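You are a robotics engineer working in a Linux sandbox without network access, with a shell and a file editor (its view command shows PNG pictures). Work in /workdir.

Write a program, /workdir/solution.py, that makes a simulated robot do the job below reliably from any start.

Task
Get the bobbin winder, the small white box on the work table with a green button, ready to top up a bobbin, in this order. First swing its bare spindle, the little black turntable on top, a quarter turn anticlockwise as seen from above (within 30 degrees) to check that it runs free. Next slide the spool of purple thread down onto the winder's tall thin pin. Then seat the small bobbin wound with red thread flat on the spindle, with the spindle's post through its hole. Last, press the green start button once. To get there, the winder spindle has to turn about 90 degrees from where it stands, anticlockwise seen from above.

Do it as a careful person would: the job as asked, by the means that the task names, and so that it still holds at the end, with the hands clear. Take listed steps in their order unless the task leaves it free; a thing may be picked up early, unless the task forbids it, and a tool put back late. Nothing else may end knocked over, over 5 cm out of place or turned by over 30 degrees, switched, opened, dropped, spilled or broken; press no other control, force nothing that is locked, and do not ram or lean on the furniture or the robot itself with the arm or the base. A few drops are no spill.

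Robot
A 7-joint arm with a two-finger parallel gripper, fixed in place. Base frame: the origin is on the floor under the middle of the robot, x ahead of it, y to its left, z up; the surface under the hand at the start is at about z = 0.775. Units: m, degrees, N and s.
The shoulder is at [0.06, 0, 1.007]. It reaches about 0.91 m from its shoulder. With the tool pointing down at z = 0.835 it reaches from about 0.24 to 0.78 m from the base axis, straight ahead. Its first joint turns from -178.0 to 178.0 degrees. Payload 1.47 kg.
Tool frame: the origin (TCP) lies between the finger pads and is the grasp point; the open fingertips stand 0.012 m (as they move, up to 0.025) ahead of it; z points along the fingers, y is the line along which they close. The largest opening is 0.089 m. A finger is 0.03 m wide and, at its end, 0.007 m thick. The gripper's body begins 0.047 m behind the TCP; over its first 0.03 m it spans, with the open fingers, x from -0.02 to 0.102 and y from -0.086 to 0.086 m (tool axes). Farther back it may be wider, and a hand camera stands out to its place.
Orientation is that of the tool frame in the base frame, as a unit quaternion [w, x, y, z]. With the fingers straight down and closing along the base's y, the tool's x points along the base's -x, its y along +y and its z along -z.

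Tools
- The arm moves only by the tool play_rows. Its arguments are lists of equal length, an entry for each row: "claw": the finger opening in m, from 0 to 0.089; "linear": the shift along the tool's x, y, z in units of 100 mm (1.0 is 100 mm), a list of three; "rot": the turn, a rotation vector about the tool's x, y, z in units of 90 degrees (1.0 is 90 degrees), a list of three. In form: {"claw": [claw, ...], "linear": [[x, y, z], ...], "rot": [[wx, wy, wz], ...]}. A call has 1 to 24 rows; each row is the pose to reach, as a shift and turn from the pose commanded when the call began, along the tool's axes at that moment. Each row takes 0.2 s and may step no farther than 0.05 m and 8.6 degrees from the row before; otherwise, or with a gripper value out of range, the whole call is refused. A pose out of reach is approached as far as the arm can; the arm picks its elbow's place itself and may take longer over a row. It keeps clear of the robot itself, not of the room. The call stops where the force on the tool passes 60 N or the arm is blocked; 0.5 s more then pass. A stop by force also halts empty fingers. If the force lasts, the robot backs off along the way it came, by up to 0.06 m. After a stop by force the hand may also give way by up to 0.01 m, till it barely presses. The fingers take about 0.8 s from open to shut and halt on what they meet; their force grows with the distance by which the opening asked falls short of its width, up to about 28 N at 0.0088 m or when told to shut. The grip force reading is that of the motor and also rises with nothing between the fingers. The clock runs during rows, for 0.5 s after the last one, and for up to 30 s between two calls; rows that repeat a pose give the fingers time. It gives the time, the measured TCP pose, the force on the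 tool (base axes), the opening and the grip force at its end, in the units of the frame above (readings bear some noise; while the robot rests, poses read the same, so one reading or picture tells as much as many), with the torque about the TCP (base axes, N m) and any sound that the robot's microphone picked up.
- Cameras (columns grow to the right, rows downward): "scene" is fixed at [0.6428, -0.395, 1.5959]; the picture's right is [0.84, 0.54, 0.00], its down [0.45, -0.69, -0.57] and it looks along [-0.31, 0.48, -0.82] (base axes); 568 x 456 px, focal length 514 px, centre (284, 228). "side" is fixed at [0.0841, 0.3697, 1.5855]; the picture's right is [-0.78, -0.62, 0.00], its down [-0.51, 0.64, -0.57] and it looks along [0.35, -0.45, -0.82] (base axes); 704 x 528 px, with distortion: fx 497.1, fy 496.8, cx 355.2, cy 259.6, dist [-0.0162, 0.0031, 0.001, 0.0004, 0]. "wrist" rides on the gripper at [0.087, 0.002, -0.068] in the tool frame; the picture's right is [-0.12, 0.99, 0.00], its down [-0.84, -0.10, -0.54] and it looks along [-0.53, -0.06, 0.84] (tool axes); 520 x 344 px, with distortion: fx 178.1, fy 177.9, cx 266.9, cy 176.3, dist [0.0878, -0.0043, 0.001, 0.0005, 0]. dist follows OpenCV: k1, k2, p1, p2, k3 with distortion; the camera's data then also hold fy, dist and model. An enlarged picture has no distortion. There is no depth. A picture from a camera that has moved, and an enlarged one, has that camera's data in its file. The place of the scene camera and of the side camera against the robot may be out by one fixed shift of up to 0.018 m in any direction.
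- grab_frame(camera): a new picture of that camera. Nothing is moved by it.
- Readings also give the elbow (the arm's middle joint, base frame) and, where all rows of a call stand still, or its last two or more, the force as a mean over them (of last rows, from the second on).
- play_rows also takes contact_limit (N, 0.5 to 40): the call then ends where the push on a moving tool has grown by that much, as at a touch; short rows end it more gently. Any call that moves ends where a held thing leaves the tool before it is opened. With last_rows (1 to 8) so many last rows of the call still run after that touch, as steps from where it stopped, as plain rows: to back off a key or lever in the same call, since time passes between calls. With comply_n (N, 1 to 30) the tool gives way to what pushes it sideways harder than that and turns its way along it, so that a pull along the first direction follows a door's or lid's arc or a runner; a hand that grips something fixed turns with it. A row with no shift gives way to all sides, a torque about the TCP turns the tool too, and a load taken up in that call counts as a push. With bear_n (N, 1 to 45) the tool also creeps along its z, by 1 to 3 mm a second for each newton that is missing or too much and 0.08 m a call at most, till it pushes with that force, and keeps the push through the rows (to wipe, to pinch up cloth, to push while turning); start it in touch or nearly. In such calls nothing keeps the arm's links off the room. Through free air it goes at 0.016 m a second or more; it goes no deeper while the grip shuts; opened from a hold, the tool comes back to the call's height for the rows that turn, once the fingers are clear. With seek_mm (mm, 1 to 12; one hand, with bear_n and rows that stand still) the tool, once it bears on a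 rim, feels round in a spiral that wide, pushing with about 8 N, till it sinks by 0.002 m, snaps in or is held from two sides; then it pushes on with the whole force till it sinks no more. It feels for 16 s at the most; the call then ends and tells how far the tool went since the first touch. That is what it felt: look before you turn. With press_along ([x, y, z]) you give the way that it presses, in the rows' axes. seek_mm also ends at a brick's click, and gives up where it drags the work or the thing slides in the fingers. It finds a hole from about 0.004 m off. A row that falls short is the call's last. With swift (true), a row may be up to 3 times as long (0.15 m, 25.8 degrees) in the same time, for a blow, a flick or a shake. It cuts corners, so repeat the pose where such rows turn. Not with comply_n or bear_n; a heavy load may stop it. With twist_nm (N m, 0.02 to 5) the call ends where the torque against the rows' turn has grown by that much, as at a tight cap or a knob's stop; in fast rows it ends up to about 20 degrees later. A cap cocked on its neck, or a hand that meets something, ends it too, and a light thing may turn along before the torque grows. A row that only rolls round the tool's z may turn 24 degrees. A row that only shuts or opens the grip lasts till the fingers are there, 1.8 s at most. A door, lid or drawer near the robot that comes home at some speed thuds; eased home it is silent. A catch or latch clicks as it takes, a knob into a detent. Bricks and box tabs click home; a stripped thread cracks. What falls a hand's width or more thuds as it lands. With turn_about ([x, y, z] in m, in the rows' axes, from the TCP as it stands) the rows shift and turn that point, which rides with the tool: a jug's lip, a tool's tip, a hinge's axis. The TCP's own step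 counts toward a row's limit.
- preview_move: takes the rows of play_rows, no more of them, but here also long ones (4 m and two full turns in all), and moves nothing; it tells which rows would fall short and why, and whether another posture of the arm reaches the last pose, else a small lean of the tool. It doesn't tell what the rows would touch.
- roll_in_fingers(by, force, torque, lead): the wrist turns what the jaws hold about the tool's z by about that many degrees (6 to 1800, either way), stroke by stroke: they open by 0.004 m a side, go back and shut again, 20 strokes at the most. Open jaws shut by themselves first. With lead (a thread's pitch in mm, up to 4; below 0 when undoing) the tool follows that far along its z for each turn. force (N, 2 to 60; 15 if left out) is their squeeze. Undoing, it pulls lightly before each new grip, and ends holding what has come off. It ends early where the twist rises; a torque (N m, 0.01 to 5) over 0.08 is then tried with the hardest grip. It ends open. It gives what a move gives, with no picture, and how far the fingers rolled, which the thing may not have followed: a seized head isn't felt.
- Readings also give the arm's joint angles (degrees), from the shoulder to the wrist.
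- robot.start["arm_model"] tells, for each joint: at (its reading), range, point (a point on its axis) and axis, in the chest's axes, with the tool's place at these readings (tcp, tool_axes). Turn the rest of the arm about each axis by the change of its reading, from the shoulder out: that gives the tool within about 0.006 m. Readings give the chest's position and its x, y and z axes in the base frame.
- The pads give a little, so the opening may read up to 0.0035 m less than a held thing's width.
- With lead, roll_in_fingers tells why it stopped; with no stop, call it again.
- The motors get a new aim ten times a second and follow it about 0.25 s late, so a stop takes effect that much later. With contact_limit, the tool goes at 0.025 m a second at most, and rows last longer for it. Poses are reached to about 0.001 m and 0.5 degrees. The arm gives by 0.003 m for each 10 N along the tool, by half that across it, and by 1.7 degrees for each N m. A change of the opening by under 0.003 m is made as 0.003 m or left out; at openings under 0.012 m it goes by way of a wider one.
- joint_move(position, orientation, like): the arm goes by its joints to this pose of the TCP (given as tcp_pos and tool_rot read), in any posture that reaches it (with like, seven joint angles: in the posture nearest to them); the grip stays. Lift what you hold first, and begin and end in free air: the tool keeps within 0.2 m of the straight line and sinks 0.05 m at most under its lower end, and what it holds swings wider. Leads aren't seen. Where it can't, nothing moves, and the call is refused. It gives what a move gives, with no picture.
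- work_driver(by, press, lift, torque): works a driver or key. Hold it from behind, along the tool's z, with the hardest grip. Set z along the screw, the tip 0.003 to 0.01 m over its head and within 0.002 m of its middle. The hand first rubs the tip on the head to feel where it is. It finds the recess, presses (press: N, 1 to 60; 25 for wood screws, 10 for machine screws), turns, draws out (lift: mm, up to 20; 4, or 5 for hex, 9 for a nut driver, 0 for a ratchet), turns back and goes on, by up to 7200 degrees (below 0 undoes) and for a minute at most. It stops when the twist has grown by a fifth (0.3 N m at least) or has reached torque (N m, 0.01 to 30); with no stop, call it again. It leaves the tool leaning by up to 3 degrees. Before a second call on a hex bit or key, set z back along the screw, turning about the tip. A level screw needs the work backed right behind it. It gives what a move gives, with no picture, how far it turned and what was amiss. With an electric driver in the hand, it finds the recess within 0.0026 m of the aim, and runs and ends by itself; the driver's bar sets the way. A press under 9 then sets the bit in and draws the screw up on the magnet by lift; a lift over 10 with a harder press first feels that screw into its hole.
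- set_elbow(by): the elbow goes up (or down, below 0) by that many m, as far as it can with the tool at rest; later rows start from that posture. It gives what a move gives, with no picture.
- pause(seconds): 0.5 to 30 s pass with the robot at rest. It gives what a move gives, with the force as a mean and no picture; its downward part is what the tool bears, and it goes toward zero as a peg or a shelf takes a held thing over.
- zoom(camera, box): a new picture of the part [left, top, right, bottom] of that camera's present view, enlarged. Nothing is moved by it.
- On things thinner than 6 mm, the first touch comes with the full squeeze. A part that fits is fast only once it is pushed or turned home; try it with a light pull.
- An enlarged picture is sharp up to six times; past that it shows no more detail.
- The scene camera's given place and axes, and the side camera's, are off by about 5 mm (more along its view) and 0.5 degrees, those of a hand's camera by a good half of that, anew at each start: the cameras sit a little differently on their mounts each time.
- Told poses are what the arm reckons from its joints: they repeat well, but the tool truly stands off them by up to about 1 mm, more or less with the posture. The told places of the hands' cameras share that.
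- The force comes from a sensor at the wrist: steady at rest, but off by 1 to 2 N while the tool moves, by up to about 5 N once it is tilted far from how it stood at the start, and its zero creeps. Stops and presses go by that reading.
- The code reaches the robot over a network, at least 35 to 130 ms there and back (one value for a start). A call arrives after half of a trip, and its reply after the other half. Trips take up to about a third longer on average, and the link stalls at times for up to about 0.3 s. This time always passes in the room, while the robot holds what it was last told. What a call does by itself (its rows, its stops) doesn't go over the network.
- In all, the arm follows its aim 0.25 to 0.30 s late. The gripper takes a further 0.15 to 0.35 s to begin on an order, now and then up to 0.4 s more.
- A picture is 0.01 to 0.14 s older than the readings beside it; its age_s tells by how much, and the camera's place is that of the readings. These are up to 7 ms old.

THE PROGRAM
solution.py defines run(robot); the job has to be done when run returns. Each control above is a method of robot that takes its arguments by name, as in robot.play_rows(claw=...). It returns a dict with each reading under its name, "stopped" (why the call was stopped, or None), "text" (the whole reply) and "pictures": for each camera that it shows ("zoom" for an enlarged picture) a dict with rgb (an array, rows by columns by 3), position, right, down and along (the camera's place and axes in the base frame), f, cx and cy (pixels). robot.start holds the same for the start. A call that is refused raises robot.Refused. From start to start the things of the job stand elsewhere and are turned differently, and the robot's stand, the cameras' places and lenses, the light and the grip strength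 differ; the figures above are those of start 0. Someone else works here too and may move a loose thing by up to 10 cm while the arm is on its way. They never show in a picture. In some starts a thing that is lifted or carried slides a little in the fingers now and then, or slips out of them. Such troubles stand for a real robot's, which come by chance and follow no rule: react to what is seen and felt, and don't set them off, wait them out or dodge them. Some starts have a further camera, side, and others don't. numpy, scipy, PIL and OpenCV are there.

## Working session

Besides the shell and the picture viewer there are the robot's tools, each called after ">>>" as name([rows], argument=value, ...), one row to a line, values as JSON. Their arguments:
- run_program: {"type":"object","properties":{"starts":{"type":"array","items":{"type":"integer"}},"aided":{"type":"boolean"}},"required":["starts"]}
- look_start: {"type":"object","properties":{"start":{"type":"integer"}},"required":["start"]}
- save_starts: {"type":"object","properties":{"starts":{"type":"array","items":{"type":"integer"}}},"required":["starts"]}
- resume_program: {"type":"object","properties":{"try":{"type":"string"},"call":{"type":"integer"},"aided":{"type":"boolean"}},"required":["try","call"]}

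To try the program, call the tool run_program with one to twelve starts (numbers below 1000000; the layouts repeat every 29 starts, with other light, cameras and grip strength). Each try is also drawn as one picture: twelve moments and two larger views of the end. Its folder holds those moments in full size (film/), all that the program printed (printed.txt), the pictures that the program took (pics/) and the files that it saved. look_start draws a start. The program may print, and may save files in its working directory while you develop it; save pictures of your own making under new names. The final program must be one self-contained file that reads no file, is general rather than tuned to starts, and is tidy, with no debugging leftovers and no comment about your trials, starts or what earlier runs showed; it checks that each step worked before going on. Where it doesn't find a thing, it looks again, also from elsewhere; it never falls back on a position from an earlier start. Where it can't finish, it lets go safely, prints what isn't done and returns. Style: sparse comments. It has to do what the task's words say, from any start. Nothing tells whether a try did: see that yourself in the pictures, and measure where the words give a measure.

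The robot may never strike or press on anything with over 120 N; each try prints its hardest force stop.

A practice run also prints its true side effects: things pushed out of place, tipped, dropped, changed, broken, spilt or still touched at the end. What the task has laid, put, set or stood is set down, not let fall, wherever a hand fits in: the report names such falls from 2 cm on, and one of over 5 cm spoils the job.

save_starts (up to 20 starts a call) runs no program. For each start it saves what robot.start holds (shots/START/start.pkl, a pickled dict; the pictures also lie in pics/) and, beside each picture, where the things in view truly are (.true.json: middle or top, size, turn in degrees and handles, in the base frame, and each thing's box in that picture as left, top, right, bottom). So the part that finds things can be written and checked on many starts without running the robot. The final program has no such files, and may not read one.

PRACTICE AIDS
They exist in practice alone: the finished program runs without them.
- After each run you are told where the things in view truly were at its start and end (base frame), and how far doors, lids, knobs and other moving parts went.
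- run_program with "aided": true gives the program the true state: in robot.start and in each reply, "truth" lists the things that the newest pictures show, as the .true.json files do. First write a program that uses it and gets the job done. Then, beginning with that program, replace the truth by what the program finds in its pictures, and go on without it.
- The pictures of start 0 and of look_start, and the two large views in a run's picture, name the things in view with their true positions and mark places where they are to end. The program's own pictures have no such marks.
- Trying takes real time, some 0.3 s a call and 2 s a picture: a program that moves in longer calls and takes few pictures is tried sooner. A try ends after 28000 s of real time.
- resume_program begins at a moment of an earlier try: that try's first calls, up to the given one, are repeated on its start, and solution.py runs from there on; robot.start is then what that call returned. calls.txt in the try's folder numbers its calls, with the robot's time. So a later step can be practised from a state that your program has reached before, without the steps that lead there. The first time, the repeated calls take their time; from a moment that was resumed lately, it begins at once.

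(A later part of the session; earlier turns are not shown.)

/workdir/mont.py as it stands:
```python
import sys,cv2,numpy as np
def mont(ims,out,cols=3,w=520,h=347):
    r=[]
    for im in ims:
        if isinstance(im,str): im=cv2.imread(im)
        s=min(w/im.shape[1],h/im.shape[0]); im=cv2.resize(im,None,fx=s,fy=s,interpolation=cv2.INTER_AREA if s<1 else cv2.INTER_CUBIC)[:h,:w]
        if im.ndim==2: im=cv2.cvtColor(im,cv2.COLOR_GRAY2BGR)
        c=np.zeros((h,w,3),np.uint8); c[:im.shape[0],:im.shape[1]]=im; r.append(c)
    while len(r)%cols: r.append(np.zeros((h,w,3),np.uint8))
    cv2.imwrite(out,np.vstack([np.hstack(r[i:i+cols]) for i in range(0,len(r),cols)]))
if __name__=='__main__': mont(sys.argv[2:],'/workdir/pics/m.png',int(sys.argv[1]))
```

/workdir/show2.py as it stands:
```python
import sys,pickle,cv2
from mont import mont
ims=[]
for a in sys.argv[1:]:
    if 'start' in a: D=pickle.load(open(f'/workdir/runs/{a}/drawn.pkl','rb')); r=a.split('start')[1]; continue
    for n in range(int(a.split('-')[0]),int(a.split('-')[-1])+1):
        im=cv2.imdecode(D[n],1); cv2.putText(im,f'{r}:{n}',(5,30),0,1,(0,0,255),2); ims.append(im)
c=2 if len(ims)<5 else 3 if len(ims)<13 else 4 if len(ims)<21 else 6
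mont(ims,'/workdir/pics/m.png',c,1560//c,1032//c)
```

>>> run_program(starts=[58,60,68,69,65,72,70,71], aided=true)

```text
start 58: the program ran to its end; ended at 491 s after 300 calls; force stops 0; side effects: none; picture: runs/022_start58/film.png
truly, at the start (base frame, m): winder spindle middle [0.643, -0.044, 0.795], turned to -0.0 degrees (shut 0.0, open 360.0); thread spool middle [0.323, 0.036, 0.775], turned 49.0 degrees; winder spool pin top [0.645, -0.139, 0.793], turned -179.0 degrees; wound bobbin middle [0.346, 0.232, 0.754], turned -96.0 degrees; winder bobbin seat top [0.643, -0.044, 0.795], turned -179.0 degrees; winder start button middle [0.617, -0.09, 0.796], slid to -0.0 (shut 0.0, open 0.003); snap press lever middle [0.608, 0.167, 0.977], turned to -0.0 degrees (shut 0.0, open 50.0); press ram middle [0.628, 0.151, 0.87], slid to -0.0 (shut 0.0, open 0.024); thread spool middle [0.546, 0.019, 0.775], turned 40.0 degrees; thread spool middle [0.551, 0.264, 0.775], turned -150.0 degrees; thread spool middle [0.606, 0.28, 0.775], turned 173.0 degrees
truly, at the end (base frame, m): winder spindle middle [0.643, -0.044, 0.795], turned to 89.1 degrees (shut 0.0, open 360.0); thread spool middle [0.644, -0.139, 0.82], turned 126.0 degrees; winder spool pin top [0.645, -0.139, 0.793], turned -179.0 degrees; wound bobbin middle [0.643, -0.044, 0.801], turned -124.0 degrees; winder bobbin seat top [0.643, -0.044, 0.795], turned -179.0 degrees; winder start button middle [0.617, -0.09, 0.796], slid to -0.0 (shut 0.0, open 0.003); snap press lever middle [0.608, 0.167, 0.977], turned to -0.0 degrees (shut 0.0, open 50.0); lid middle [0.364, -0.312, 0.864], turned 135.0 degrees; press ram middle [0.628, 0.151, 0.87], slid to -0.0 (shut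 0.0, open 0.024); thread spool middle [0.546, 0.019, 0.775], turned 40.0 degrees
truly, parts that move: winder spindle turns from 0 (shut) to 360 (open) degrees: -0 at the start, -0 to 89.7 on the way, 89.1 at the end; winder start button slides from 0 (shut) to 3 (open) mm: -0 at the start, -0 to 3 on the way, -0 at the end; snap press lever turns from 0 (shut) to 50 (open) degrees: -0 at the start, -0 to -0 on the way, -0 at the end; press ram slides from 0 (shut) to 24 (open) mm: -0 at the start, -0 to -0 on the way, -0 at the end
Trying to seat the bobbin: the fingers missed the red bobbin.
The winder is ready and started.
END calls 300 pictures 105

start 60: the program ran to its end; ended at 575 s after 361 calls; force stops 0; side effects: none; picture: runs/022_start60/film.png
truly, at the start (base frame, m): winder spindle middle [0.445, 0.548, 0.79], turned to -0.0 degrees (shut 0.0, open 360.0); thread spool middle [0.272, 0.56, 0.769], turned 126.0 degrees; winder spool pin top [0.519, 0.49, 0.787], turned -128.0 degrees; wound bobbin middle [0.272, 0.493, 0.748], turned 162.0 degrees; winder bobbin seat top [0.445, 0.548, 0.789], turned -128.0 degrees; winder start button middle [0.463, 0.499, 0.79], slid to -0.0 (shut 0.0, open 0.003); snap press lever middle [0.259, 0.656, 0.971], turned to -0.0 degrees (shut 0.0, open 50.0); lid middle [0.416, 0.141, 0.858], turned -141.0 degrees; thread spool middle [0.335, 0.514, 0.769], turned 90.0 degrees; press ram middle [0.285, 0.661, 0.864], slid to -0.0 (shut 0.0, open 0.024); bead jar middle [0.416, 0.141, 0.816], turned -141.0 degrees; bobbin winder middle [0.48, 0.521, 0.787], turned -128.0 degrees; bobbin winder plug middle [0.577, 0.304, 0.807], turned 142.0 degrees
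truly, at the end (base frame, m): winder spindle middle [0.444, 0.548, 0.79], turned to 89.2 degrees (shut 0.0, open 360.0); thread spool middle [0.52, 0.49, 0.814], turned -7.0 degrees; winder spool pin top [0.519, 0.49, 0.787], turned -128.0 degrees; wound bobbin middle [0.444, 0.548, 0.795], turned -101.0 degrees; winder bobbin seat top [0.444, 0.548, 0.789], turned -128.0 degrees; winder start button middle [0.463, 0.499, 0.79], slid to -0.0 (shut 0.0, open 0.003); snap press lever middle [0.259, 0.656, 0.971], turned to -0.0 degrees (shut 0.0, open 50.0); lid middle [0.416, 0.141, 0.858], turned -141.0 degrees
truly, parts that move: winder spindle turns from 0 (shut) to 360 (open) degrees: -0 at the start, -0 to 90.2 on the way, 89.2 at the end; winder start button slides from 0 (shut) to 3 (open) mm: -0 at the start, -0 to 3 on the way, -0 at the end; snap press lever turns from 0 (shut) to 50 (open) degrees: -0 at the start, -0 to -0 on the way, -0 at the end; press ram slides from 0 (shut) to 24 (open) mm: -0 at the start, -0 to -0 on the way, -0 at the end
Trying to slide the spool onto the pin: the purple spool is no longer where it was.
Trying to slide the spool onto the pin: the purple spool is no longer where it was.
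The winder is ready and started.
END calls 361 pictures 147

start 68: the program ran to its end; ended at 2047 s after 939 calls; force stops 0; side effects: none; picture: runs/022_start68/film.png
truly, at the start (base frame, m): winder spindle middle [0.631, -0.044, 0.783], turned to -0.0 degrees (shut 0.0, open 360.0); thread spool middle [0.525, 0.099, 0.763], turned -143.0 degrees; winder spool pin top [0.632, -0.139, 0.781], turned -179.0 degrees; wound bobbin middle [0.494, 0.19, 0.742], turned -43.0 degrees; winder bobbin seat top [0.631, -0.044, 0.783], turned -179.0 degrees; winder start button middle [0.605, -0.089, 0.783], slid to -0.0 (shut 0.0, open 0.003); lid middle [0.301, -0.322, 0.852], turned -161.0 degrees; bobbin winder plug middle [0.524, -0.3, 0.801], turned 91.0 degrees; bead jar middle [0.301, -0.322, 0.809], turned -161.0 degrees; thread spool middle [0.536, 0.02, 0.763], turned 39.0 degrees; bobbin winder middle [0.632, -0.089, 0.781], turned -179.0 degrees; snap press lever middle [0.599, 0.168, 0.965], turned to -0.0 degrees (shut 0.0, open 50.0); bobbin winder cord middle [0.648, -0.265, 0.777]; press ram middle [0.62, 0.151, 0.857], slid to -0.0 (shut 0.0, open 0.024); cream hoop middle [0.436, -0.46, 0.772], turned -29.0 degrees
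truly, at the end (base frame, m): winder spindle middle [0.631, -0.044, 0.783], turned to 90.1 degrees (shut 0.0, open 360.0); thread spool middle [0.632, -0.139, 0.808], turned -148.0 degrees; winder spool pin top [0.632, -0.139, 0.781], turned -179.0 degrees; wound bobbin middle [0.541, 0.15, 0.742], turned -43.0 degrees; winder bobbin seat top [0.631, -0.044, 0.783], turned -179.0 degrees; winder start button middle [0.605, -0.089, 0.783], slid to -0.0 (shut 0.0, open 0.003); snap press lever middle [0.599, 0.168, 0.965], turned to -0.0 degrees (shut 0.0, open 50.0); press ram middle [0.62, 0.151, 0.857], slid to -0.0 (shut 0.0, open 0.024); thread spool middle [0.536, 0.02, 0.763], turned 39.0 degrees
truly, parts that move: winder spindle turns from 0 (shut) to 360 (open) degrees: -0 at the start, -0 to 90.1 on the way, 90.1 at the end; winder start button slides from 0 (shut) to 3 (open) mm: -0 at the start, -0 to -0 on the way, -0 at the end; snap press lever turns from 0 (shut) to 50 (open) degrees: -0 at the start, -0 to -0 on the way, -0 at the end; press ram slides from 0 (shut) to 24 (open) mm: -0 at the start, -0 to -0 on the way, -0 at the end; sewing machine foot lever turns from 0 (shut) to 55 (open) degrees: 0.8 at the start, 0.8 to 0.8 on the way, 0.8 at the end
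Trying to seat the bobbin: the fingers missed the red bobbin.
Trying to seat the bobbin: there is no room for the hand.
Trying to seat the bobbin: there is no room for the hand.
Trying to seat the bobbin: there is no room for the hand.
Trying to seat the bobbin: there is no room for the hand.
Trying to seat the bobbin: there is no room for the hand.
Trying to seat the bobbin: there is no room for the hand.
Trying to seat the bobbin: there is no room for the hand.
Trying to seat the bobbin: there is no room for the hand.
Trying to seat the bobbin: there is no room for the hand.
Trying to seat the bobbin: there is no room for the hand.
Trying to seat the bobbin: there is no room for the hand.
Not done: seat the bobbin, press the start button.
END calls 939 pictures 408

start 69: the program ran to its end; ended at 3635 s after 2295 calls; force stops 0; side effects: winder was pushed out of place; picture: runs/022_start69/film.png
truly, at the start (base frame, m): winder spindle middle [0.554, 0.439, 0.786], turned to -0.0 degrees (shut 0.0, open 360.0); thread spool middle [0.239, 0.576, 0.766], turned -174.0 degrees; winder spool pin top [0.62, 0.371, 0.784], turned -136.0 degrees; wound bobbin middle [0.399, 0.492, 0.745], turned 29.0 degrees; winder bobbin seat top [0.554, 0.439, 0.786], turned -136.0 degrees; winder start button middle [0.566, 0.388, 0.787], slid to -0.0 (shut 0.0, open 0.003); snap stud middle [0.164, 0.652, 0.745], turned -118.0 degrees; snap stud middle [0.194, 0.636, 0.745], turned -118.0 degrees; snap press lever middle [0.385, 0.571, 0.968], turned to -0.0 degrees (shut 0.0, open 50.0); stud dish middle [0.187, 0.659, 0.745], turned -118.0 degrees; snap stud middle [0.18, 0.681, 0.745], turned -118.0 degrees; thread spool middle [0.278, 0.603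, 0.766], turned -107.0 degrees; snap stud middle [0.209, 0.666, 0.745], turned -118.0 degrees; card blank middle [0.115, 0.767, 0.739], turned -159.0 degrees; thread spool middle [0.307, 0.652, 0.766], turned -145.0 degrees; press ram middle [0.412, 0.573, 0.86], slid to -0.0 (shut 0.0, open 0.024)
truly, at the end (base frame, m): winder spindle middle [0.569, 0.536, 0.786], turned to -304.3 degrees (shut 0.0, open 360.0); thread spool middle [0.6, 0.445, 0.811], turned -170.0 degrees; winder spool pin top [0.601, 0.446, 0.784], turned -160.0 degrees; wound bobbin middle [0.47, 0.286, 0.745], turned 123.0 degrees; winder bobbin seat top [0.569, 0.536, 0.786], turned -160.0 degrees; winder start button middle [0.558, 0.484, 0.787], slid to -0.0 (shut 0.0, open 0.003); lid middle [0.52, 0.11, 0.855], turned -137.0 degrees; snap press lever middle [0.385, 0.571, 0.968], turned to -0.0 degrees (shut 0.0, open 50.0); bead jar middle [0.52, 0.11, 0.813], turned -137.0 degrees
truly, parts that move: winder spindle turns from 0 (shut) to 360 (open) degrees: -0 at the start, -304.3 to 90.9 on the way, -304.3 at the end; winder start button slides from 0 (shut) to 3 (open) mm: -0 at the start, -0 to -0 on the way, -0 at the end; snap press lever turns from 0 (shut) to 50 (open) degrees: -0 at the start, -0 to -0 on the way, -0 at the end; press ram slides from 0 (shut) to 24 (open) mm: -0 at the start, -0 to -0 on the way, -0 at the end; sewing machine foot lever turns from 0 (shut) to 55 (open) degrees: 0.8 at the start, 0.8 to 0.8 on the way, 0.8 at the end
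Trying to seat the bobbin: the red bobbin doesn't go over its peg.
Trying to seat the bobbin: the arm did not get there (out of reach).
Trying to seat the bobbin: the arm did not get there (out of reach).
Trying to seat the bobbin: the red bobbin is not down on its seat.
Trying to seat the bobbin: the red bobbin is not down on its seat.
Trying to seat the bobbin: the red bobbin is not down on its seat.
Trying to seat the bobbin: the red bobbin is no longer where it was.
Trying to seat the bobbin: the winder doesn't show from close by.
Trying to seat the bobbin: the winder doesn't show from close by.
Trying to seat the bobbin: the winder doesn't show from close by.
Trying to seat the bobbin: the winder doesn't show from close by.
Trying to seat the bobbin: the winder doesn't show from close by.
Not done: seat the bobbin, press the start button.
END calls 2295 pictures 784

start 65: the program ran to its end; ended at 454 s after 269 calls; force stops 0; side effects: none; picture: runs/022_start65/film.png
truly, at the start (base frame, m): winder spindle middle [0.656, -0.026, 0.785], turned to -0.0 degrees (shut 0.0, open 360.0); thread spool middle [0.294, 0.128, 0.765], turned -144.0 degrees; winder spool pin top [0.664, -0.121, 0.783], turned -175.0 degrees; wound bobbin middle [0.533, -0.039, 0.744], turned 151.0 degrees; winder bobbin seat top [0.656, -0.026, 0.785], turned -175.0 degrees; winder start button middle [0.633, -0.073, 0.785], slid to -0.0 (shut 0.0, open 0.003); snap press lever middle [0.609, 0.183, 0.967], turned to -0.0 degrees (shut 0.0, open 50.0); thread spool middle [0.556, 0.031, 0.765], turned 43.0 degrees; lid middle [0.393, -0.301, 0.854], turned 157.0 degrees; press ram middle [0.63, 0.167, 0.859], slid to -0.0 (shut 0.0, open 0.024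); bead jar middle [0.393, -0.301, 0.811], turned 157.0 degrees; bobbin winder middle [0.66, -0.071, 0.783], turned -175.0 degrees; bobbin winder plug middle [0.567, -0.289, 0.803], turned 95.0 degrees; thread spool middle [0.546, 0.276, 0.765], turned -146.0 degrees
truly, at the end (base frame, m): winder spindle middle [0.656, -0.026, 0.785], turned to 90.0 degrees (shut 0.0, open 360.0); thread spool middle [0.664, -0.119, 0.81], turned -15.0 degrees; winder spool pin top [0.664, -0.121, 0.783], turned -175.0 degrees; wound bobbin middle [0.656, -0.026, 0.791], turned 142.0 degrees; winder bobbin seat top [0.656, -0.026, 0.785], turned -175.0 degrees; winder start button middle [0.633, -0.073, 0.785], slid to -0.0 (shut 0.0, open 0.003); snap press lever middle [0.609, 0.183, 0.967], turned to -0.0 degrees (shut 0.0, open 50.0); lid middle [0.393, -0.301, 0.854], turned 157.0 degrees; press ram middle [0.63, 0.167, 0.859], slid to -0.0 (shut 0.0, open 0.024); thread spool middle [0.556, 0.031, 0.765], turned 43.0 degrees
truly, parts that move: winder spindle turns from 0 (shut) to 360 (open) degrees: -0 at the start, -0 to 90.2 on the way, 90 at the end; winder start button slides from 0 (shut) to 3 (open) mm: -0 at the start, -0 to 3 on the way, -0 at the end; snap press lever turns from 0 (shut) to 50 (open) degrees: -0 at the start, -0 to -0 on the way, -0 at the end; press ram slides from 0 (shut) to 24 (open) mm: -0 at the start, -0 to -0 on the way, -0 at the end
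Trying to slide the spool onto the pin: the purple spool is no longer where it was.
The winder is ready and started.
END calls 269 pictures 86

start 72: the program ran to its end; ended at 1138 s after 796 calls; force stops 0; side effects: spool blue was pushed out of place; winder was pushed out of place; picture: runs/022_start72/film.png
truly, at the start (base frame, m): winder spindle middle [0.509, 0.504, 0.783], turned to -0.0 degrees (shut 0.0, open 360.0); thread spool middle [0.325, 0.213, 0.763], turned -141.0 degrees; winder spool pin top [0.581, 0.442, 0.781], turned -131.0 degrees; wound bobbin middle [0.042, 0.446, 0.742], turned -47.0 degrees; winder bobbin seat top [0.509, 0.504, 0.783], turned -131.0 degrees; winder start button middle [0.526, 0.455, 0.783], slid to -0.0 (shut 0.0, open 0.003); snap press lever middle [0.329, 0.62, 0.965], turned to -0.0 degrees (shut 0.0, open 50.0); press ram middle [0.355, 0.624, 0.857], slid to -0.0 (shut 0.0, open 0.024)
truly, at the end (base frame, m): winder spindle middle [0.273, 0.421, 0.783], turned to 117.6 degrees (shut 0.0, open 360.0); thread spool middle [0.361, 0.392, 0.808], turned -167.0 degrees; winder spool pin top [0.362, 0.391, 0.781], turned -109.0 degrees; wound bobbin middle [0.273, 0.422, 0.789], turned 112.0 degrees; winder bobbin seat top [0.273, 0.421, 0.783], turned -109.0 degrees; winder start button middle [0.306, 0.381, 0.783], slid to -0.0 (shut 0.0, open 0.003); snap press lever middle [0.329, 0.62, 0.965], turned to -0.0 degrees (shut 0.0, open 50.0); bobbin winder middle [0.315, 0.407, 0.781], turned -109.0 degrees; press ram middle [0.355, 0.624, 0.857], slid to -0.0 (shut 0.0, open 0.024); thread spool middle [0.208, 0.437, 0.763], turned 37.0 degrees
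truly, parts that move: winder spindle turns from 0 (shut) to 360 (open) degrees: -0 at the start, -0 to 119.4 on the way, 117.6 at the end; winder start button slides from 0 (shut) to 3 (open) mm: -0 at the start, -0 to 3 on the way, -0 at the end; snap press lever turns from 0 (shut) to 50 (open) degrees: -0 at the start, -0 to -0 on the way, -0 at the end; press ram slides from 0 (shut) to 24 (open) mm: -0 at the start, -0 to -0 on the way, -0 at the end
Trying to seat the bobbin: the red bobbin doesn't go over its peg.
The winder is ready and started.
END calls 796 pictures 165

start 70: the program ran to its end; ended at 407 s after 264 calls; force stops 0; side effects: none; picture: runs/022_start70/film.png
truly, at the start (base frame, m): winder spindle middle [0.498, 0.493, 0.785], turned to -0.0 degrees (shut 0.0, open 360.0); thread spool middle [0.061, 0.409, 0.765], turned -147.0 degrees; winder spool pin top [0.571, 0.433, 0.783], turned -129.0 degrees; wound bobbin middle [0.427, 0.419, 0.744], turned -13.0 degrees; winder bobbin seat top [0.498, 0.493, 0.785], turned -129.0 degrees; winder start button middle [0.515, 0.444, 0.786], slid to -0.0 (shut 0.0, open 0.003); snap press lever middle [0.314, 0.604, 0.967], turned to -0.0 degrees (shut 0.0, open 50.0); thread spool middle [0.387, 0.461, 0.765], turned 89.0 degrees; press ram middle [0.341, 0.609, 0.86], slid to -0.0 (shut 0.0, open 0.024); bobbin winder middle [0.533, 0.465, 0.783], turned -129.0 degrees; lid middle [0.51, 0.095, 0.854], turned -117.0 degrees; bobbin winder plug middle [0.625, 0.247, 0.803], turned 141.0 degrees; bead jar middle [0.51, 0.095, 0.812], turned -117.0 degrees; bobbin winder cord middle [0.678, 0.364, 0.78]; thread spool middle [0.204, 0.624, 0.765], turned -100.0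 degrees
truly, at the end (base frame, m): winder spindle middle [0.498, 0.494, 0.785], turned to 94.5 degrees (shut 0.0, open 360.0); thread spool middle [0.572, 0.434, 0.81], turned -153.0 degrees; winder spool pin top [0.571, 0.433, 0.783], turned -130.0 degrees; wound bobbin middle [0.498, 0.494, 0.791], turned -34.0 degrees; winder bobbin seat top [0.498, 0.494, 0.785], turned -130.0 degrees; winder start button middle [0.515, 0.444, 0.786], slid to -0.0 (shut 0.0, open 0.003); snap press lever middle [0.314, 0.604, 0.967], turned to -0.0 degrees (shut 0.0, open 50.0); lid middle [0.51, 0.095, 0.854], turned -117.0 degrees; press ram middle [0.341, 0.609, 0.86], slid to -0.0 (shut 0.0, open 0.024)
truly, parts that move: winder spindle turns from 0 (shut) to 360 (open) degrees: -0 at the start, -0 to 94.9 on the way, 94.5 at the end; winder start button slides from 0 (shut) to 3 (open) mm: -0 at the start, -0 to 3 on the way, -0 at the end; snap press lever turns from 0 (shut) to 50 (open) degrees: -0 at the start, -0 to -0 on the way, -0 at the end; press ram slides from 0 (shut) to 24 (open) mm: -0 at the start, -0 to -0 on the way, -0 at the end; sewing machine foot lever turns from 0 (shut) to 55 (open) degrees: 0.8 at the start, 0.8 to 0.8 on the way, 0.8 at the end; sewing machine presser foot slides from 0 (shut) to 18 (open) mm: 0.3 at the start, 0.3 to 0.3 on the way, 0.3 at the end
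Trying to slide the spool onto the pin: the purple spool is no longer where it was.
The winder is ready and started.
END calls 264 pictures 86

start 71: the program ran to its end; ended at 380 s after 236 calls; force stops 0; side effects: none; picture: runs/022_start71/film.png
truly, at the start (base frame, m): winder spindle middle [0.554, 0.454, 0.798], turned to -0.0 degrees (shut 0.0, open 360.0); thread spool middle [0.422, 0.214, 0.778], turned -102.0 degrees; winder spool pin top [0.624, 0.39, 0.796], turned -133.0 degrees; wound bobbin middle [0.229, 0.454, 0.757], turned 37.0 degrees; winder bobbin seat top [0.554, 0.454, 0.798], turned -133.0 degrees; winder start button middle [0.569, 0.404, 0.799], slid to -0.0 (shut 0.0, open 0.003); lid middle [0.519, 0.034, 0.867], turned -136.0 degrees; bead jar middle [0.519, 0.034, 0.825], turned -136.0 degrees; bobbin winder plug middle [0.665, 0.2, 0.816], turned 137.0 degrees; cream hoop middle [0.748, -0.047, 0.788], turned -56.0 degrees; bobbin winder cord middle [0.726, 0.313, 0.793]; thread spool middle [0.442, 0.429, 0.778], turned 86.0 degrees; bead dish middle [0.814, 0.218, 0.796], turned -160.0 degrees; bobbin winder middle [0.587, 0.424, 0.796], turned -133.0 degrees
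truly, at the end (base frame, m): winder spindle middle [0.554, 0.455, 0.798], turned to 89.2 degrees (shut 0.0, open 360.0); thread spool middle [0.624, 0.39, 0.823], turned -114.0 degrees; winder spool pin top [0.624, 0.39, 0.796], turned -133.0 degrees; wound bobbin middle [0.555, 0.455, 0.804], turned -10.0 degrees; winder bobbin seat top [0.554, 0.455, 0.798], turned -133.0 degrees; winder start button middle [0.569, 0.404, 0.799], slid to -0.0 (shut 0.0, open 0.003); snap press lever middle [0.378, 0.577, 0.98], turned to -0.0 degrees (shut 0.0, open 50.0); lid middle [0.519, 0.034, 0.867], turned -136.0 degrees
truly, parts that move: winder spindle turns from 0 (shut) to 360 (open) degrees: -0 at the start, -0 to 90.2 on the way, 89.2 at the end; winder start button slides from 0 (shut) to 3 (open) mm: -0 at the start, -0 to 3 on the way, -0 at the end; snap press lever turns from 0 (shut) to 50 (open) degrees: -0 at the start, -0 to -0 on the way, -0 at the end; press ram slides from 0 (shut) to 24 (open) mm: -0 at the start, -0 to -0 on the way, -0 at the end; sewing machine presser foot slides from 0 (shut) to 18 (open) mm: 0.3 at the start, 0.3 to 0.3 on the way, 0.3 at the end
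The winder is ready and started.
END calls 236 pictures 72
```

```bash
cd /workdir && n=$(grep -n "pick_up Fix(red" runs/022_start72/trace.txt | head -1 | cut -d: -f1); grep "solve_mount" runs/022_start72/trace.txt | cut -c1-200; sed -n "$((n)),$((n+85))p" runs/022_start72/trace.txt | cut -c1-190 | sed 's/ \+/ /g'
```

```text
  48   - solve_mount list7 list7 = [[-0.9  2.8 -1.   2.  -0.6 -0.6], [509.4 504.5 783.3]]  
 178 > pick_up Fix(red [ 41.9 445.6 743.1] tilt 0.5 m0.83 #64 err[-0.1 -0.4 1.1]) -72.04 0
 178 - route Pose([ 41.5 444.9 912.1] h-57 l0.1) [Pose([ 41.5 444.9 912.1] h172 l12.0), Pose([ 51.1 444.4 830.2] h172 l12.0)] 0.3s
 180 . 0.0 [ 41.5 444.8 911.4] [-0.1 -0.1 0.1] 0.0344 
 184 - go_to_best list1364 = Opt(1.39 Pose([ 51.1 444.4 830.2] h172 l12.0) w34) clear 0.97 j[ 48 9 39 134 10 38 -94] t308.9 
 185 - locate #65 red [ 41.9 445.6 743.1] 0.008 = Fix(red [ 42.1 446. 742.3] tilt 0.5 m0.84 #65 err[0.1 0. 0.3]) 
 186 - settle [ 37.9 446.6 765.9] [ 0. 0. 65.] 0.0006 = None [-0.2, -0.32, -0.26] 
 188 - locate #66 red [ 42.1 446. 742.3] 0.008 = Fix(red [ 42. 445.8 742.1] tilt 0.3 m0.85 #66 err[-0. -0.2 0.1]) 
 189 . 0.0 [ 37.5 445.9 765.9] [ 0. -0.1 0.1] 0.02 
 190 > slide_on 
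 190 > stand_over 0 0.011
 194 - go_to_best list84 = Opt(0.00 Pose([509.5 505.1 879.3] h-72 l0.0) w40) clear 2.99 j[ 57 48 -15 62 12 71 115] t334.9 
 195 - locate #67 green [517.6 480.1 786.3] 0.05 = Fix(green [526. 454.9 788.1] tilt 0.0 m0.87 #67) 
 195 - locate #67 dark [525.9 455.3 786.3] 0.05248 [[ 0. 0. 1000.]] = Fix(dark [509.6 505.4 783. ] tilt 0.0 m0.91 #67 err[0.6 0.4 0. ]) 
 195 - see_winder #67 [517.6 480.1 786.3] 0.05 = True [509.66, 505.26, 783.27] 1.0019 48.95 pin 0.0002-0.0947j 
 195 < stand_over = [509.7 505.3 794.3] 
 196 - locate #68 red [506.3 514.9 857.1] 0.008 = Fix(red [506.5 515. 857.4] tilt 12.4 m0.84 #68 err[ 0.5 -0. 0.4]) 
 196 - look_at_held = False Held([-9.29, 0.0, 21.98] 12.1) 
 198 - go_to_best list21 = Opt(0.17 Pose([512.1 501.5 843.6] h-57 l12.1) w34) clear 2.08 j[ 60 54 -16 58 2 73 106] t338.8 
 198 > line_up [509.7 505.3 797.3] 0.0001925
 206 - settle [509.7 505.3 797.3] [-10.5 0. 27.7] 0.0001925 = None [-0.24, 0.0, 0.1] 
 207 - locate #69 red [509.9 505.3 803.1] 0.008 = Fix(red [509.9 505.4 803.4] tilt 0.2 m0.82 #69 err[-0.1 0.4 0.4]) 
 207 - look_at_held = False Held([-9.31, 0.0, 21.81] 12.1) 
 207 > push_down 0.8094 18
 208 . 0.0 [512.4 501.6 826.6] [-0.2 0.2 0.3] 0.02 
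 209 . -2.2 [512.5 501.5 824.7] [0.2 0. 0.1] 0.02 
 210 . -2.2 [512.7 501.7 823.6] [0.4 0.4 1.8] 0.02 
 211 . -2.2 [512.8 501.7 823.6] [-1.3 -1.4 6.3] 0.02 
 212 ~ spindle 90.6 -131.0 bobbin 84.0 [-0.06, 0.11, 0.02]
 212 . -2.2 [512.9 501.8 823.5] [-2.4 -2.7 9.2] 0.02 
 213 ~ spindle 90.5 -131.0 bobbin 84.0 [-0.11, 0.16, 0.02]
 213 . -2.2 [512.9 501.8 823.3] [-3.5 -4. 12.2] 0.02 
 214 ~ spindle 90.4 -131.0 bobbin 84.0 [-0.13, 0.22, 0.03]
 214 . -2.2 [512.9 501.8 823. ] [-4.6 -5.3 14.8] 0.02 
 215 . -2.2 [512.9 501.7 822.6] [-5.9 -6.8 17.5] 0.02 
 216 ~ spindle 90.3 -131.0 bobbin 84.0 [-0.2, 0.26, 0.03]
 216 . -2.2 [512.8 502. 822.2] [-5.9 -7.6 20. ] 0.02 
 217 ~ spindle 90.4 -131.0 bobbin 84.0 [-0.2, 0.3, 0.05]
 217 . -2.2 [512.9 502.1 821.9] [-7.6 -8.7 21.9] 0.02 
 218 ~ spindle 90.3 -131.0 bobbin 84.0 [-0.09, 0.17, 0.02]
 218 . 6.5 [512.8 502.1 821.8] [-2.9 -4.5 13.6] 0.02 
 219 . 4.0 [512.8 502.1 821.8] [-0.5 -1.9 7.9] 0.02 
 220 . 2.3 [512.8 502.1 821.8] [ 0.7 -0.5 5.1] 0.02 
 221 ~ spindle 90.2 -131.0 bobbin 84.0 [-0.02, 0.01, -0.02]
 221 . 1.4 [512.7 502.1 821.8] [2.3 0.6 2.5] 0.02 
 222 ~ spindle 90.3 -131.0 bobbin 84.0 [-0.04, 0.01, -0.01]
 222 . 1.2 [512.8 502.1 821.8] [1.4 0.5 1.3] 0.02 
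 223 . -1.5 [512.8 502.1 821.8] [0.6 0.2 0.8] 0.02 
 223 < push_down = False 
 224 ~ spindle 90.2 -131.0 bobbin 84.0 [-0.16, -0.03, -0.01]
 224 > line_up [510. 504.8 797.3] 0.0001925
 225 ~ spindle 90.3 -131.0 bobbin 84.0 [-0.09, -0.03, -0.01]
 226 ~ spindle 90.1 -131.0 bobbin 84.0 [-0.06, 0.08, -0.02]
 228 ~ spindle 90.3 -131.0 bobbin 84.0 [-0.03, 0.11, -0.01]
 228 - settle [510. 504.8 797.3] [-10.5 0. 27.6] 0.0001925 = None [-0.01, 0.14, 0.63] 
 229 - locate #70 red [510. 504.7 802.5] 0.008 = Fix(red [510.3 504.7 802.6] tilt 0.2 m0.83 #70 err[ 0.3 -0.3 0.6]) 
 229 - look_at_held = False Held([-9.23, 0.0, 21.81] 12.0) 
 229 > push_down 0.8094 10
 230 . 0.0 [512.7 500.8 825.7] [-1.7 1.8 -1.9] 0.02 
 231 ~ spindle 90.4 -131.0 bobbin 84.0 [-0.02, 0.1, 0.0]
 231 . -2.2 [512.2 501.3 824.6] [-2.2 2.3 -1.2] 0.02 
 232 ~ spindle 90.6 -131.0 bobbin 84.0 [0.01, 0.08, 0.0]
 232 . -2.2 [511.9 502. 822. ] [-2.5 2.6 -1.1] 0.02 
 233 . -2.2 [511.8 502. 821.7] [-2.7 1.8 0.9] 0.02 
 234 . -2.2 [511.9 501.9 821.7] [-3.9 0.4 4. ] 0.02 
 235 ~ spindle 90.7 -131.0 bobbin 84.0 [0.02, 0.25, 0.03]
 235 . -2.2 [512. 502. 821.7] [-6.5 -1.5 7.5] 0.02 
 236 ~ spindle 90.6 -131.0 bobbin 84.0 [-0.03, 0.27, 0.02]
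 236 . -2.2 [511.9 501.9 821.6] [-6.3 -2.3 9.8] 0.02 
 237 . 3.5 [511.9 502. 821.6] [-4.5 -0.2 5.5] 0.02 
 238 . 2.2 [511.9 502. 821.6] [-3.3 1.1 2.7] 0.02 
 239 ~ spindle 90.5 -131.0 bobbin 84.0 [0.07, 0.15, -0.01]
 239 . 1.4 [511.9 502. 821.6] [-2.2 2.3 0. ] 0.02 
 239 < push_down = False 
 240 ~ spindle 90.0 -131.0 bobbin 84.0 [0.01, 0.17, -0.02]
 240 > line_up [509.4 505.7 797.3] 0.0001925
 241 ~ spindle 90.3 -131.0 bobbin 84.0 [-0.06, 0.03, -0.01]
 242 ~ spindle 90.4 -131.0 bobbin 84.0 [0.0, 0.13, -0.02]
 243 ~ spindle 90.3 -131.0 bobbin 84.0 [0.0, 0.1, -0.01]
 244 ~ spindle 90.1 -131.0 bobbin 84.0 [-0.02, 0.09, -0.01]
 245 ~ spindle 90.4 -131.0 bobbin 84.0 [-0.07, 0.05, -0.01]
 246 ~ spindle 90.5 -131.0 bobbin 84.0 [-0.05, 0.03, -0.01]
 246 - settle [509.4 505.7 797.3] [-10.5 0. 27.6] 0.0001925 = None [-0.26, -0.11, 0.32] 
 247 - locate #71 red [509.6 505.8 802.8] 0.008 = Fix(red [509.7 506.2 802.8] tilt 0.2 m0.84 #71 err[0.7 0.2 0.8]) 
 247 - look_at_held = False Held([-9.37, 0.0, 21.83] 12.0) 
 247 > push_down 0.8095 10
 248 . 0.0 [512.1 502.1 826.1] [ 0.1 0.2 -2.9] 0.02 
```

```bash
cd /workdir && n=$(grep -n "pick_up Fix(red" runs/022_start69/trace.txt | head -1 | cut -d: -f1);  sed -n "$((n)),$((n+62))p" runs/022_start69/trace.txt | grep -v "~\|route\|green\|stand_over" | cut -c1-170 | sed 's/ \+/ /g'; echo; echo 72 lowest per push; awk '/> push_down/{if(m)print h,m,f; h=$0; m=9999} / \. -[0-9]/{gsub(/[\[\]]/," "); if($6<m){m=$6;f=$7" "$8" "$9}}' runs/022_start72/trace.txt | sed 's/ \+/ /g'; echo 69;  awk '/> push_down/{if(m)print h,m,f; h=$0; m=9999} / \. -[0-9]/{gsub(/[\[\]]/," "); if($6<m){m=$6;f=$7" "$8" "$9}}' runs/022_start69/trace.txt | sed 's/ \+/ /g' | head -16; python3 show2.py 022_start72 66 69 70 71 75 80
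```

```text
 184 > pick_up Fix(red [398.4 492.2 744.6] tilt 0.4 m0.77 #69 err[-0.6 0.2 -0.4]) -77.02 0
 186 . 0.0 [404.4 443.4 859.3] [-0.3 -0.4 -0.5] 0.0347 
 187 - go_to_best list1364 = Opt(-0.25 Pose([397.7 483.2 830.6] h-95 l0.0) w34) clear 0.59 j[ 44 32 13 97 -8 52 155] t302.4 (3s)
 188 - locate #70 red [398.4 492.2 744.6] 0.008 = Fix(red [398.5 492.1 744.7] tilt 0.2 m0.79 #70 err[-0.5 0.1 -0.3]) 
 188 - settle [397.8 483.1 765.7] [ 0. 0. 65.] 0.0006 = None [0.23, -0.39, 0.49] 
 190 - locate #71 red [398.5 492.1 744.7] 0.008 = Fix(red [398.6 492.2 744.8] tilt 0.2 m0.81 #71 err[-0.4 0.2 -0.2]) 
 191 . 0.0 [398.1 482.3 765.5] [ 0.1 -0.4 -0.5] 0.0203 
 192 > slide_on 
 194 - go_to_best list84 = Opt(0.02 Pose([554.3 439.3 882.6] h-78 l0.0) w40) clear 2.95 j[ 35 44 11 69 -9 68 124] t315.6 
 195 - locate #72 dark [565.7 388.1 789.6] 0.05248 [[ 0. 0. 1000.]] = Fix(dark [553.7 440.1 784.6] tilt 0.0 m0.90 #72 err[-0.3 0.1 -1.4]) 
 195 - see_winder #72 [560.2 413.7 789.6] 0.05 = True [553.93, 439.06, 786.58] 0.9971 43.97 pin -0.0002-0.0956j 
 196 - locate #73 red [552.4 449.4 861.8] 0.008 = Fix(red [552.2 449.8 862.1] tilt 0.3 m0.76 #73 err[ 0.2 0.8 -0.9]) 
 196 - look_at_held = False Held([-9.88, 0.0, 21.1] -0.1) 
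 198 - go_to_best list21 = Opt(0.00 Pose([555.9 429.3 844.6] h-78 l-0.1) w34) clear 1.26 j[ 34 44 11 74 -8 63 124] t318.9 
 198 > line_up [553.9 439.1 800.6] 0.0001925
 203 - settle [553.9 439.1 800.6] [-9.9 0. 27. ] 0.0001925 = None [-0.03, -0.2, -0.11] 
 204 - locate #74 red [554. 439.3 806.6] 0.008 = Fix(red [553.7 439.4 806.9] tilt 0.6 m0.77 #74 err[-0.3 0.4 -0.1]) 
 204 - look_at_held = False Held([-9.98, 0.0, 20.94] -0.2) 
 204 > push_down 0.8104 18
 205 . 0.0 [556. 429.6 827.7] [-0.3 -0.5 -0.5] 0.0203 
 206 . -2.2 [555.8 429.4 825.6] [-0.2 -0.3 -0.5] 0.0203 
 207 . -2.2 [555.6 429.4 823.2] [-0.2 -0.3 -0.7] 0.0203 
 208 . -2.2 [555.6 429.4 823.2] [-1.6 -1.6 2.4] 0.0203 
 209 . -2.2 [555.6 429.4 823.2] [-2.9 -2.8 5.3] 0.0203 
 210 . -2.2 [555.9 429.7 822.9] [-3.8 -3.6 7.7] 0.0203 
 211 . -2.2 [556.3 430. 822.7] [-4.7 -4.3 10.2] 0.0203 
 212 . -2.2 [556.5 430.1 822.4] [-5. -4.5 12.7] 0.0203 
 213 . -2.2 [556.6 430.3 821.9] [-6. -5.6 15.3] 0.0203 
 214 . -2.2 [556.6 430.3 821.8] [-7.4 -7.1 18.2] 0.0203 
 215 . 5.6 [556.6 430.4 821.8] [-4. -3.9 11.3] 0.0203 
 216 . 3.5 [556.6 430.4 821.8] [-1.3 -1.3 5.6] 0.0203 
 217 . 1.8 [556.6 430.5 821.8] [0.2 0. 2.7] 0.0203 
 218 . 1.2 [556.5 430.5 821.8] [1.5 1.3 1.9] 0.0203 
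 219 . 1.2 [556.5 430.5 821.8] [2.4 2.1 0.5] 0.0203 
 220 . -1.5 [556.6 430.5 821.8] [1. 1.9 1.3] 0.0203 
 221 . -1.5 [556.6 430.5 821.8] [0.1 0.3 2.1] 0.0203 
 222 . 1.2 [556.6 430.5 821.8] [0.5 0.5 0.3] 0.0203 
 222 < push_down = False 
 223 > line_up [554. 438.5 800.6] 0.0001925
 235 - settle [554. 438.5 800.6] [-10. 0. 26.8] 0.0001925 = None [0.17, -0.1, -0.1] 

72 lowest per push
 127 > push_down 0.8183 18 821.3 0.1 0. 1.6
 207 > push_down 0.8094 18 821.8 0.6 0.2 0.8
 229 > push_down 0.8094 10 821.6 -6.3 -2.3 9.8
 247 > push_down 0.8095 10 821.8 -2.6 1.5 -0.
 277 > push_down 0.8095 10 822. -3. 1.3 1.2
 298 > push_down 0.8096 10 822.4 -2.9 1.1 1.1
 324 > push_down 0.8095 30 820.7 -0.4 0.6 -0.7
 353 > push_down 0.8094 10 820.9 -6. -1.2 6.2
 379 > push_down 0.8094 10 820.9 -1.9 2.5 -0.6
 402 > push_down 0.8095 10 821.1 -0.8 0.7 -0.5
 422 > push_down 0.8094 10 821. -2.5 1.7 0.3
 444 > push_down 0.8096 10 821.2 -2.1 2.2 -0.4
 468 > push_down 0.8095 10 821.3 -0.4 1. -2.1
 635 > push_down 0.8071 18 818.5 0.6 -1.1 -2.2
 658 > push_down 0.8071 10 818.8 -1.9 0.8 -0.7
 673 > push_down 0.8071 10 819. -0.6 -0.1 0.3
 698 > push_down 0.8069 10 818.8 -1.6 0.8 -0.6
 719 > push_down 0.8069 10 819.2 -2.3 0.8 1.6
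 745 > push_down 0.807 30 808.1 -7.1 -11.6 34.2
69
 128 > push_down 0.8213 18 824.1 -1.6 -1.1 4.2
 204 > push_down 0.8104 18 821.8 -7.4 -7.1 18.2
 236 > push_down 0.8102 10 822.1 -7.1 -1.5 7.3
 254 > push_down 0.8102 10 822.5 -2.6 1.7 -1.6
 282 > push_down 0.8103 10 822.7 -4.2 0.9 2.
 306 > push_down 0.8104 10 822.9 -7.4 -2.6 8.5
 333 > push_down 0.8103 30 821.2 -2.7 -2.7 29.3
 368 > push_down 0.8064 10 820.5 -1.2 -2.1 6.9
 383 > push_down 0.8064 10 819.1 -6.6 -3.6 10.5
 409 > push_down 0.8064 10 820.5 -1.9 -2.1 9.5
 425 > push_down 0.8064 10 819.5 -0.7 0. 0.
 441 > push_down 0.8064 10 819.4 -5.6 -3.7 10.6
 461 > push_down 0.8065 10 820.3 -4.1 -3.1 10.2
 534 > push_down 0.8108 18 822.6 0.8 2.6 -0.3
 558 > push_down 0.8108 10 822.7 -2.9 2.5 -1.5
 590 > push_down 0.8108 10 823.2 -1.7 -1.7 3.9
```

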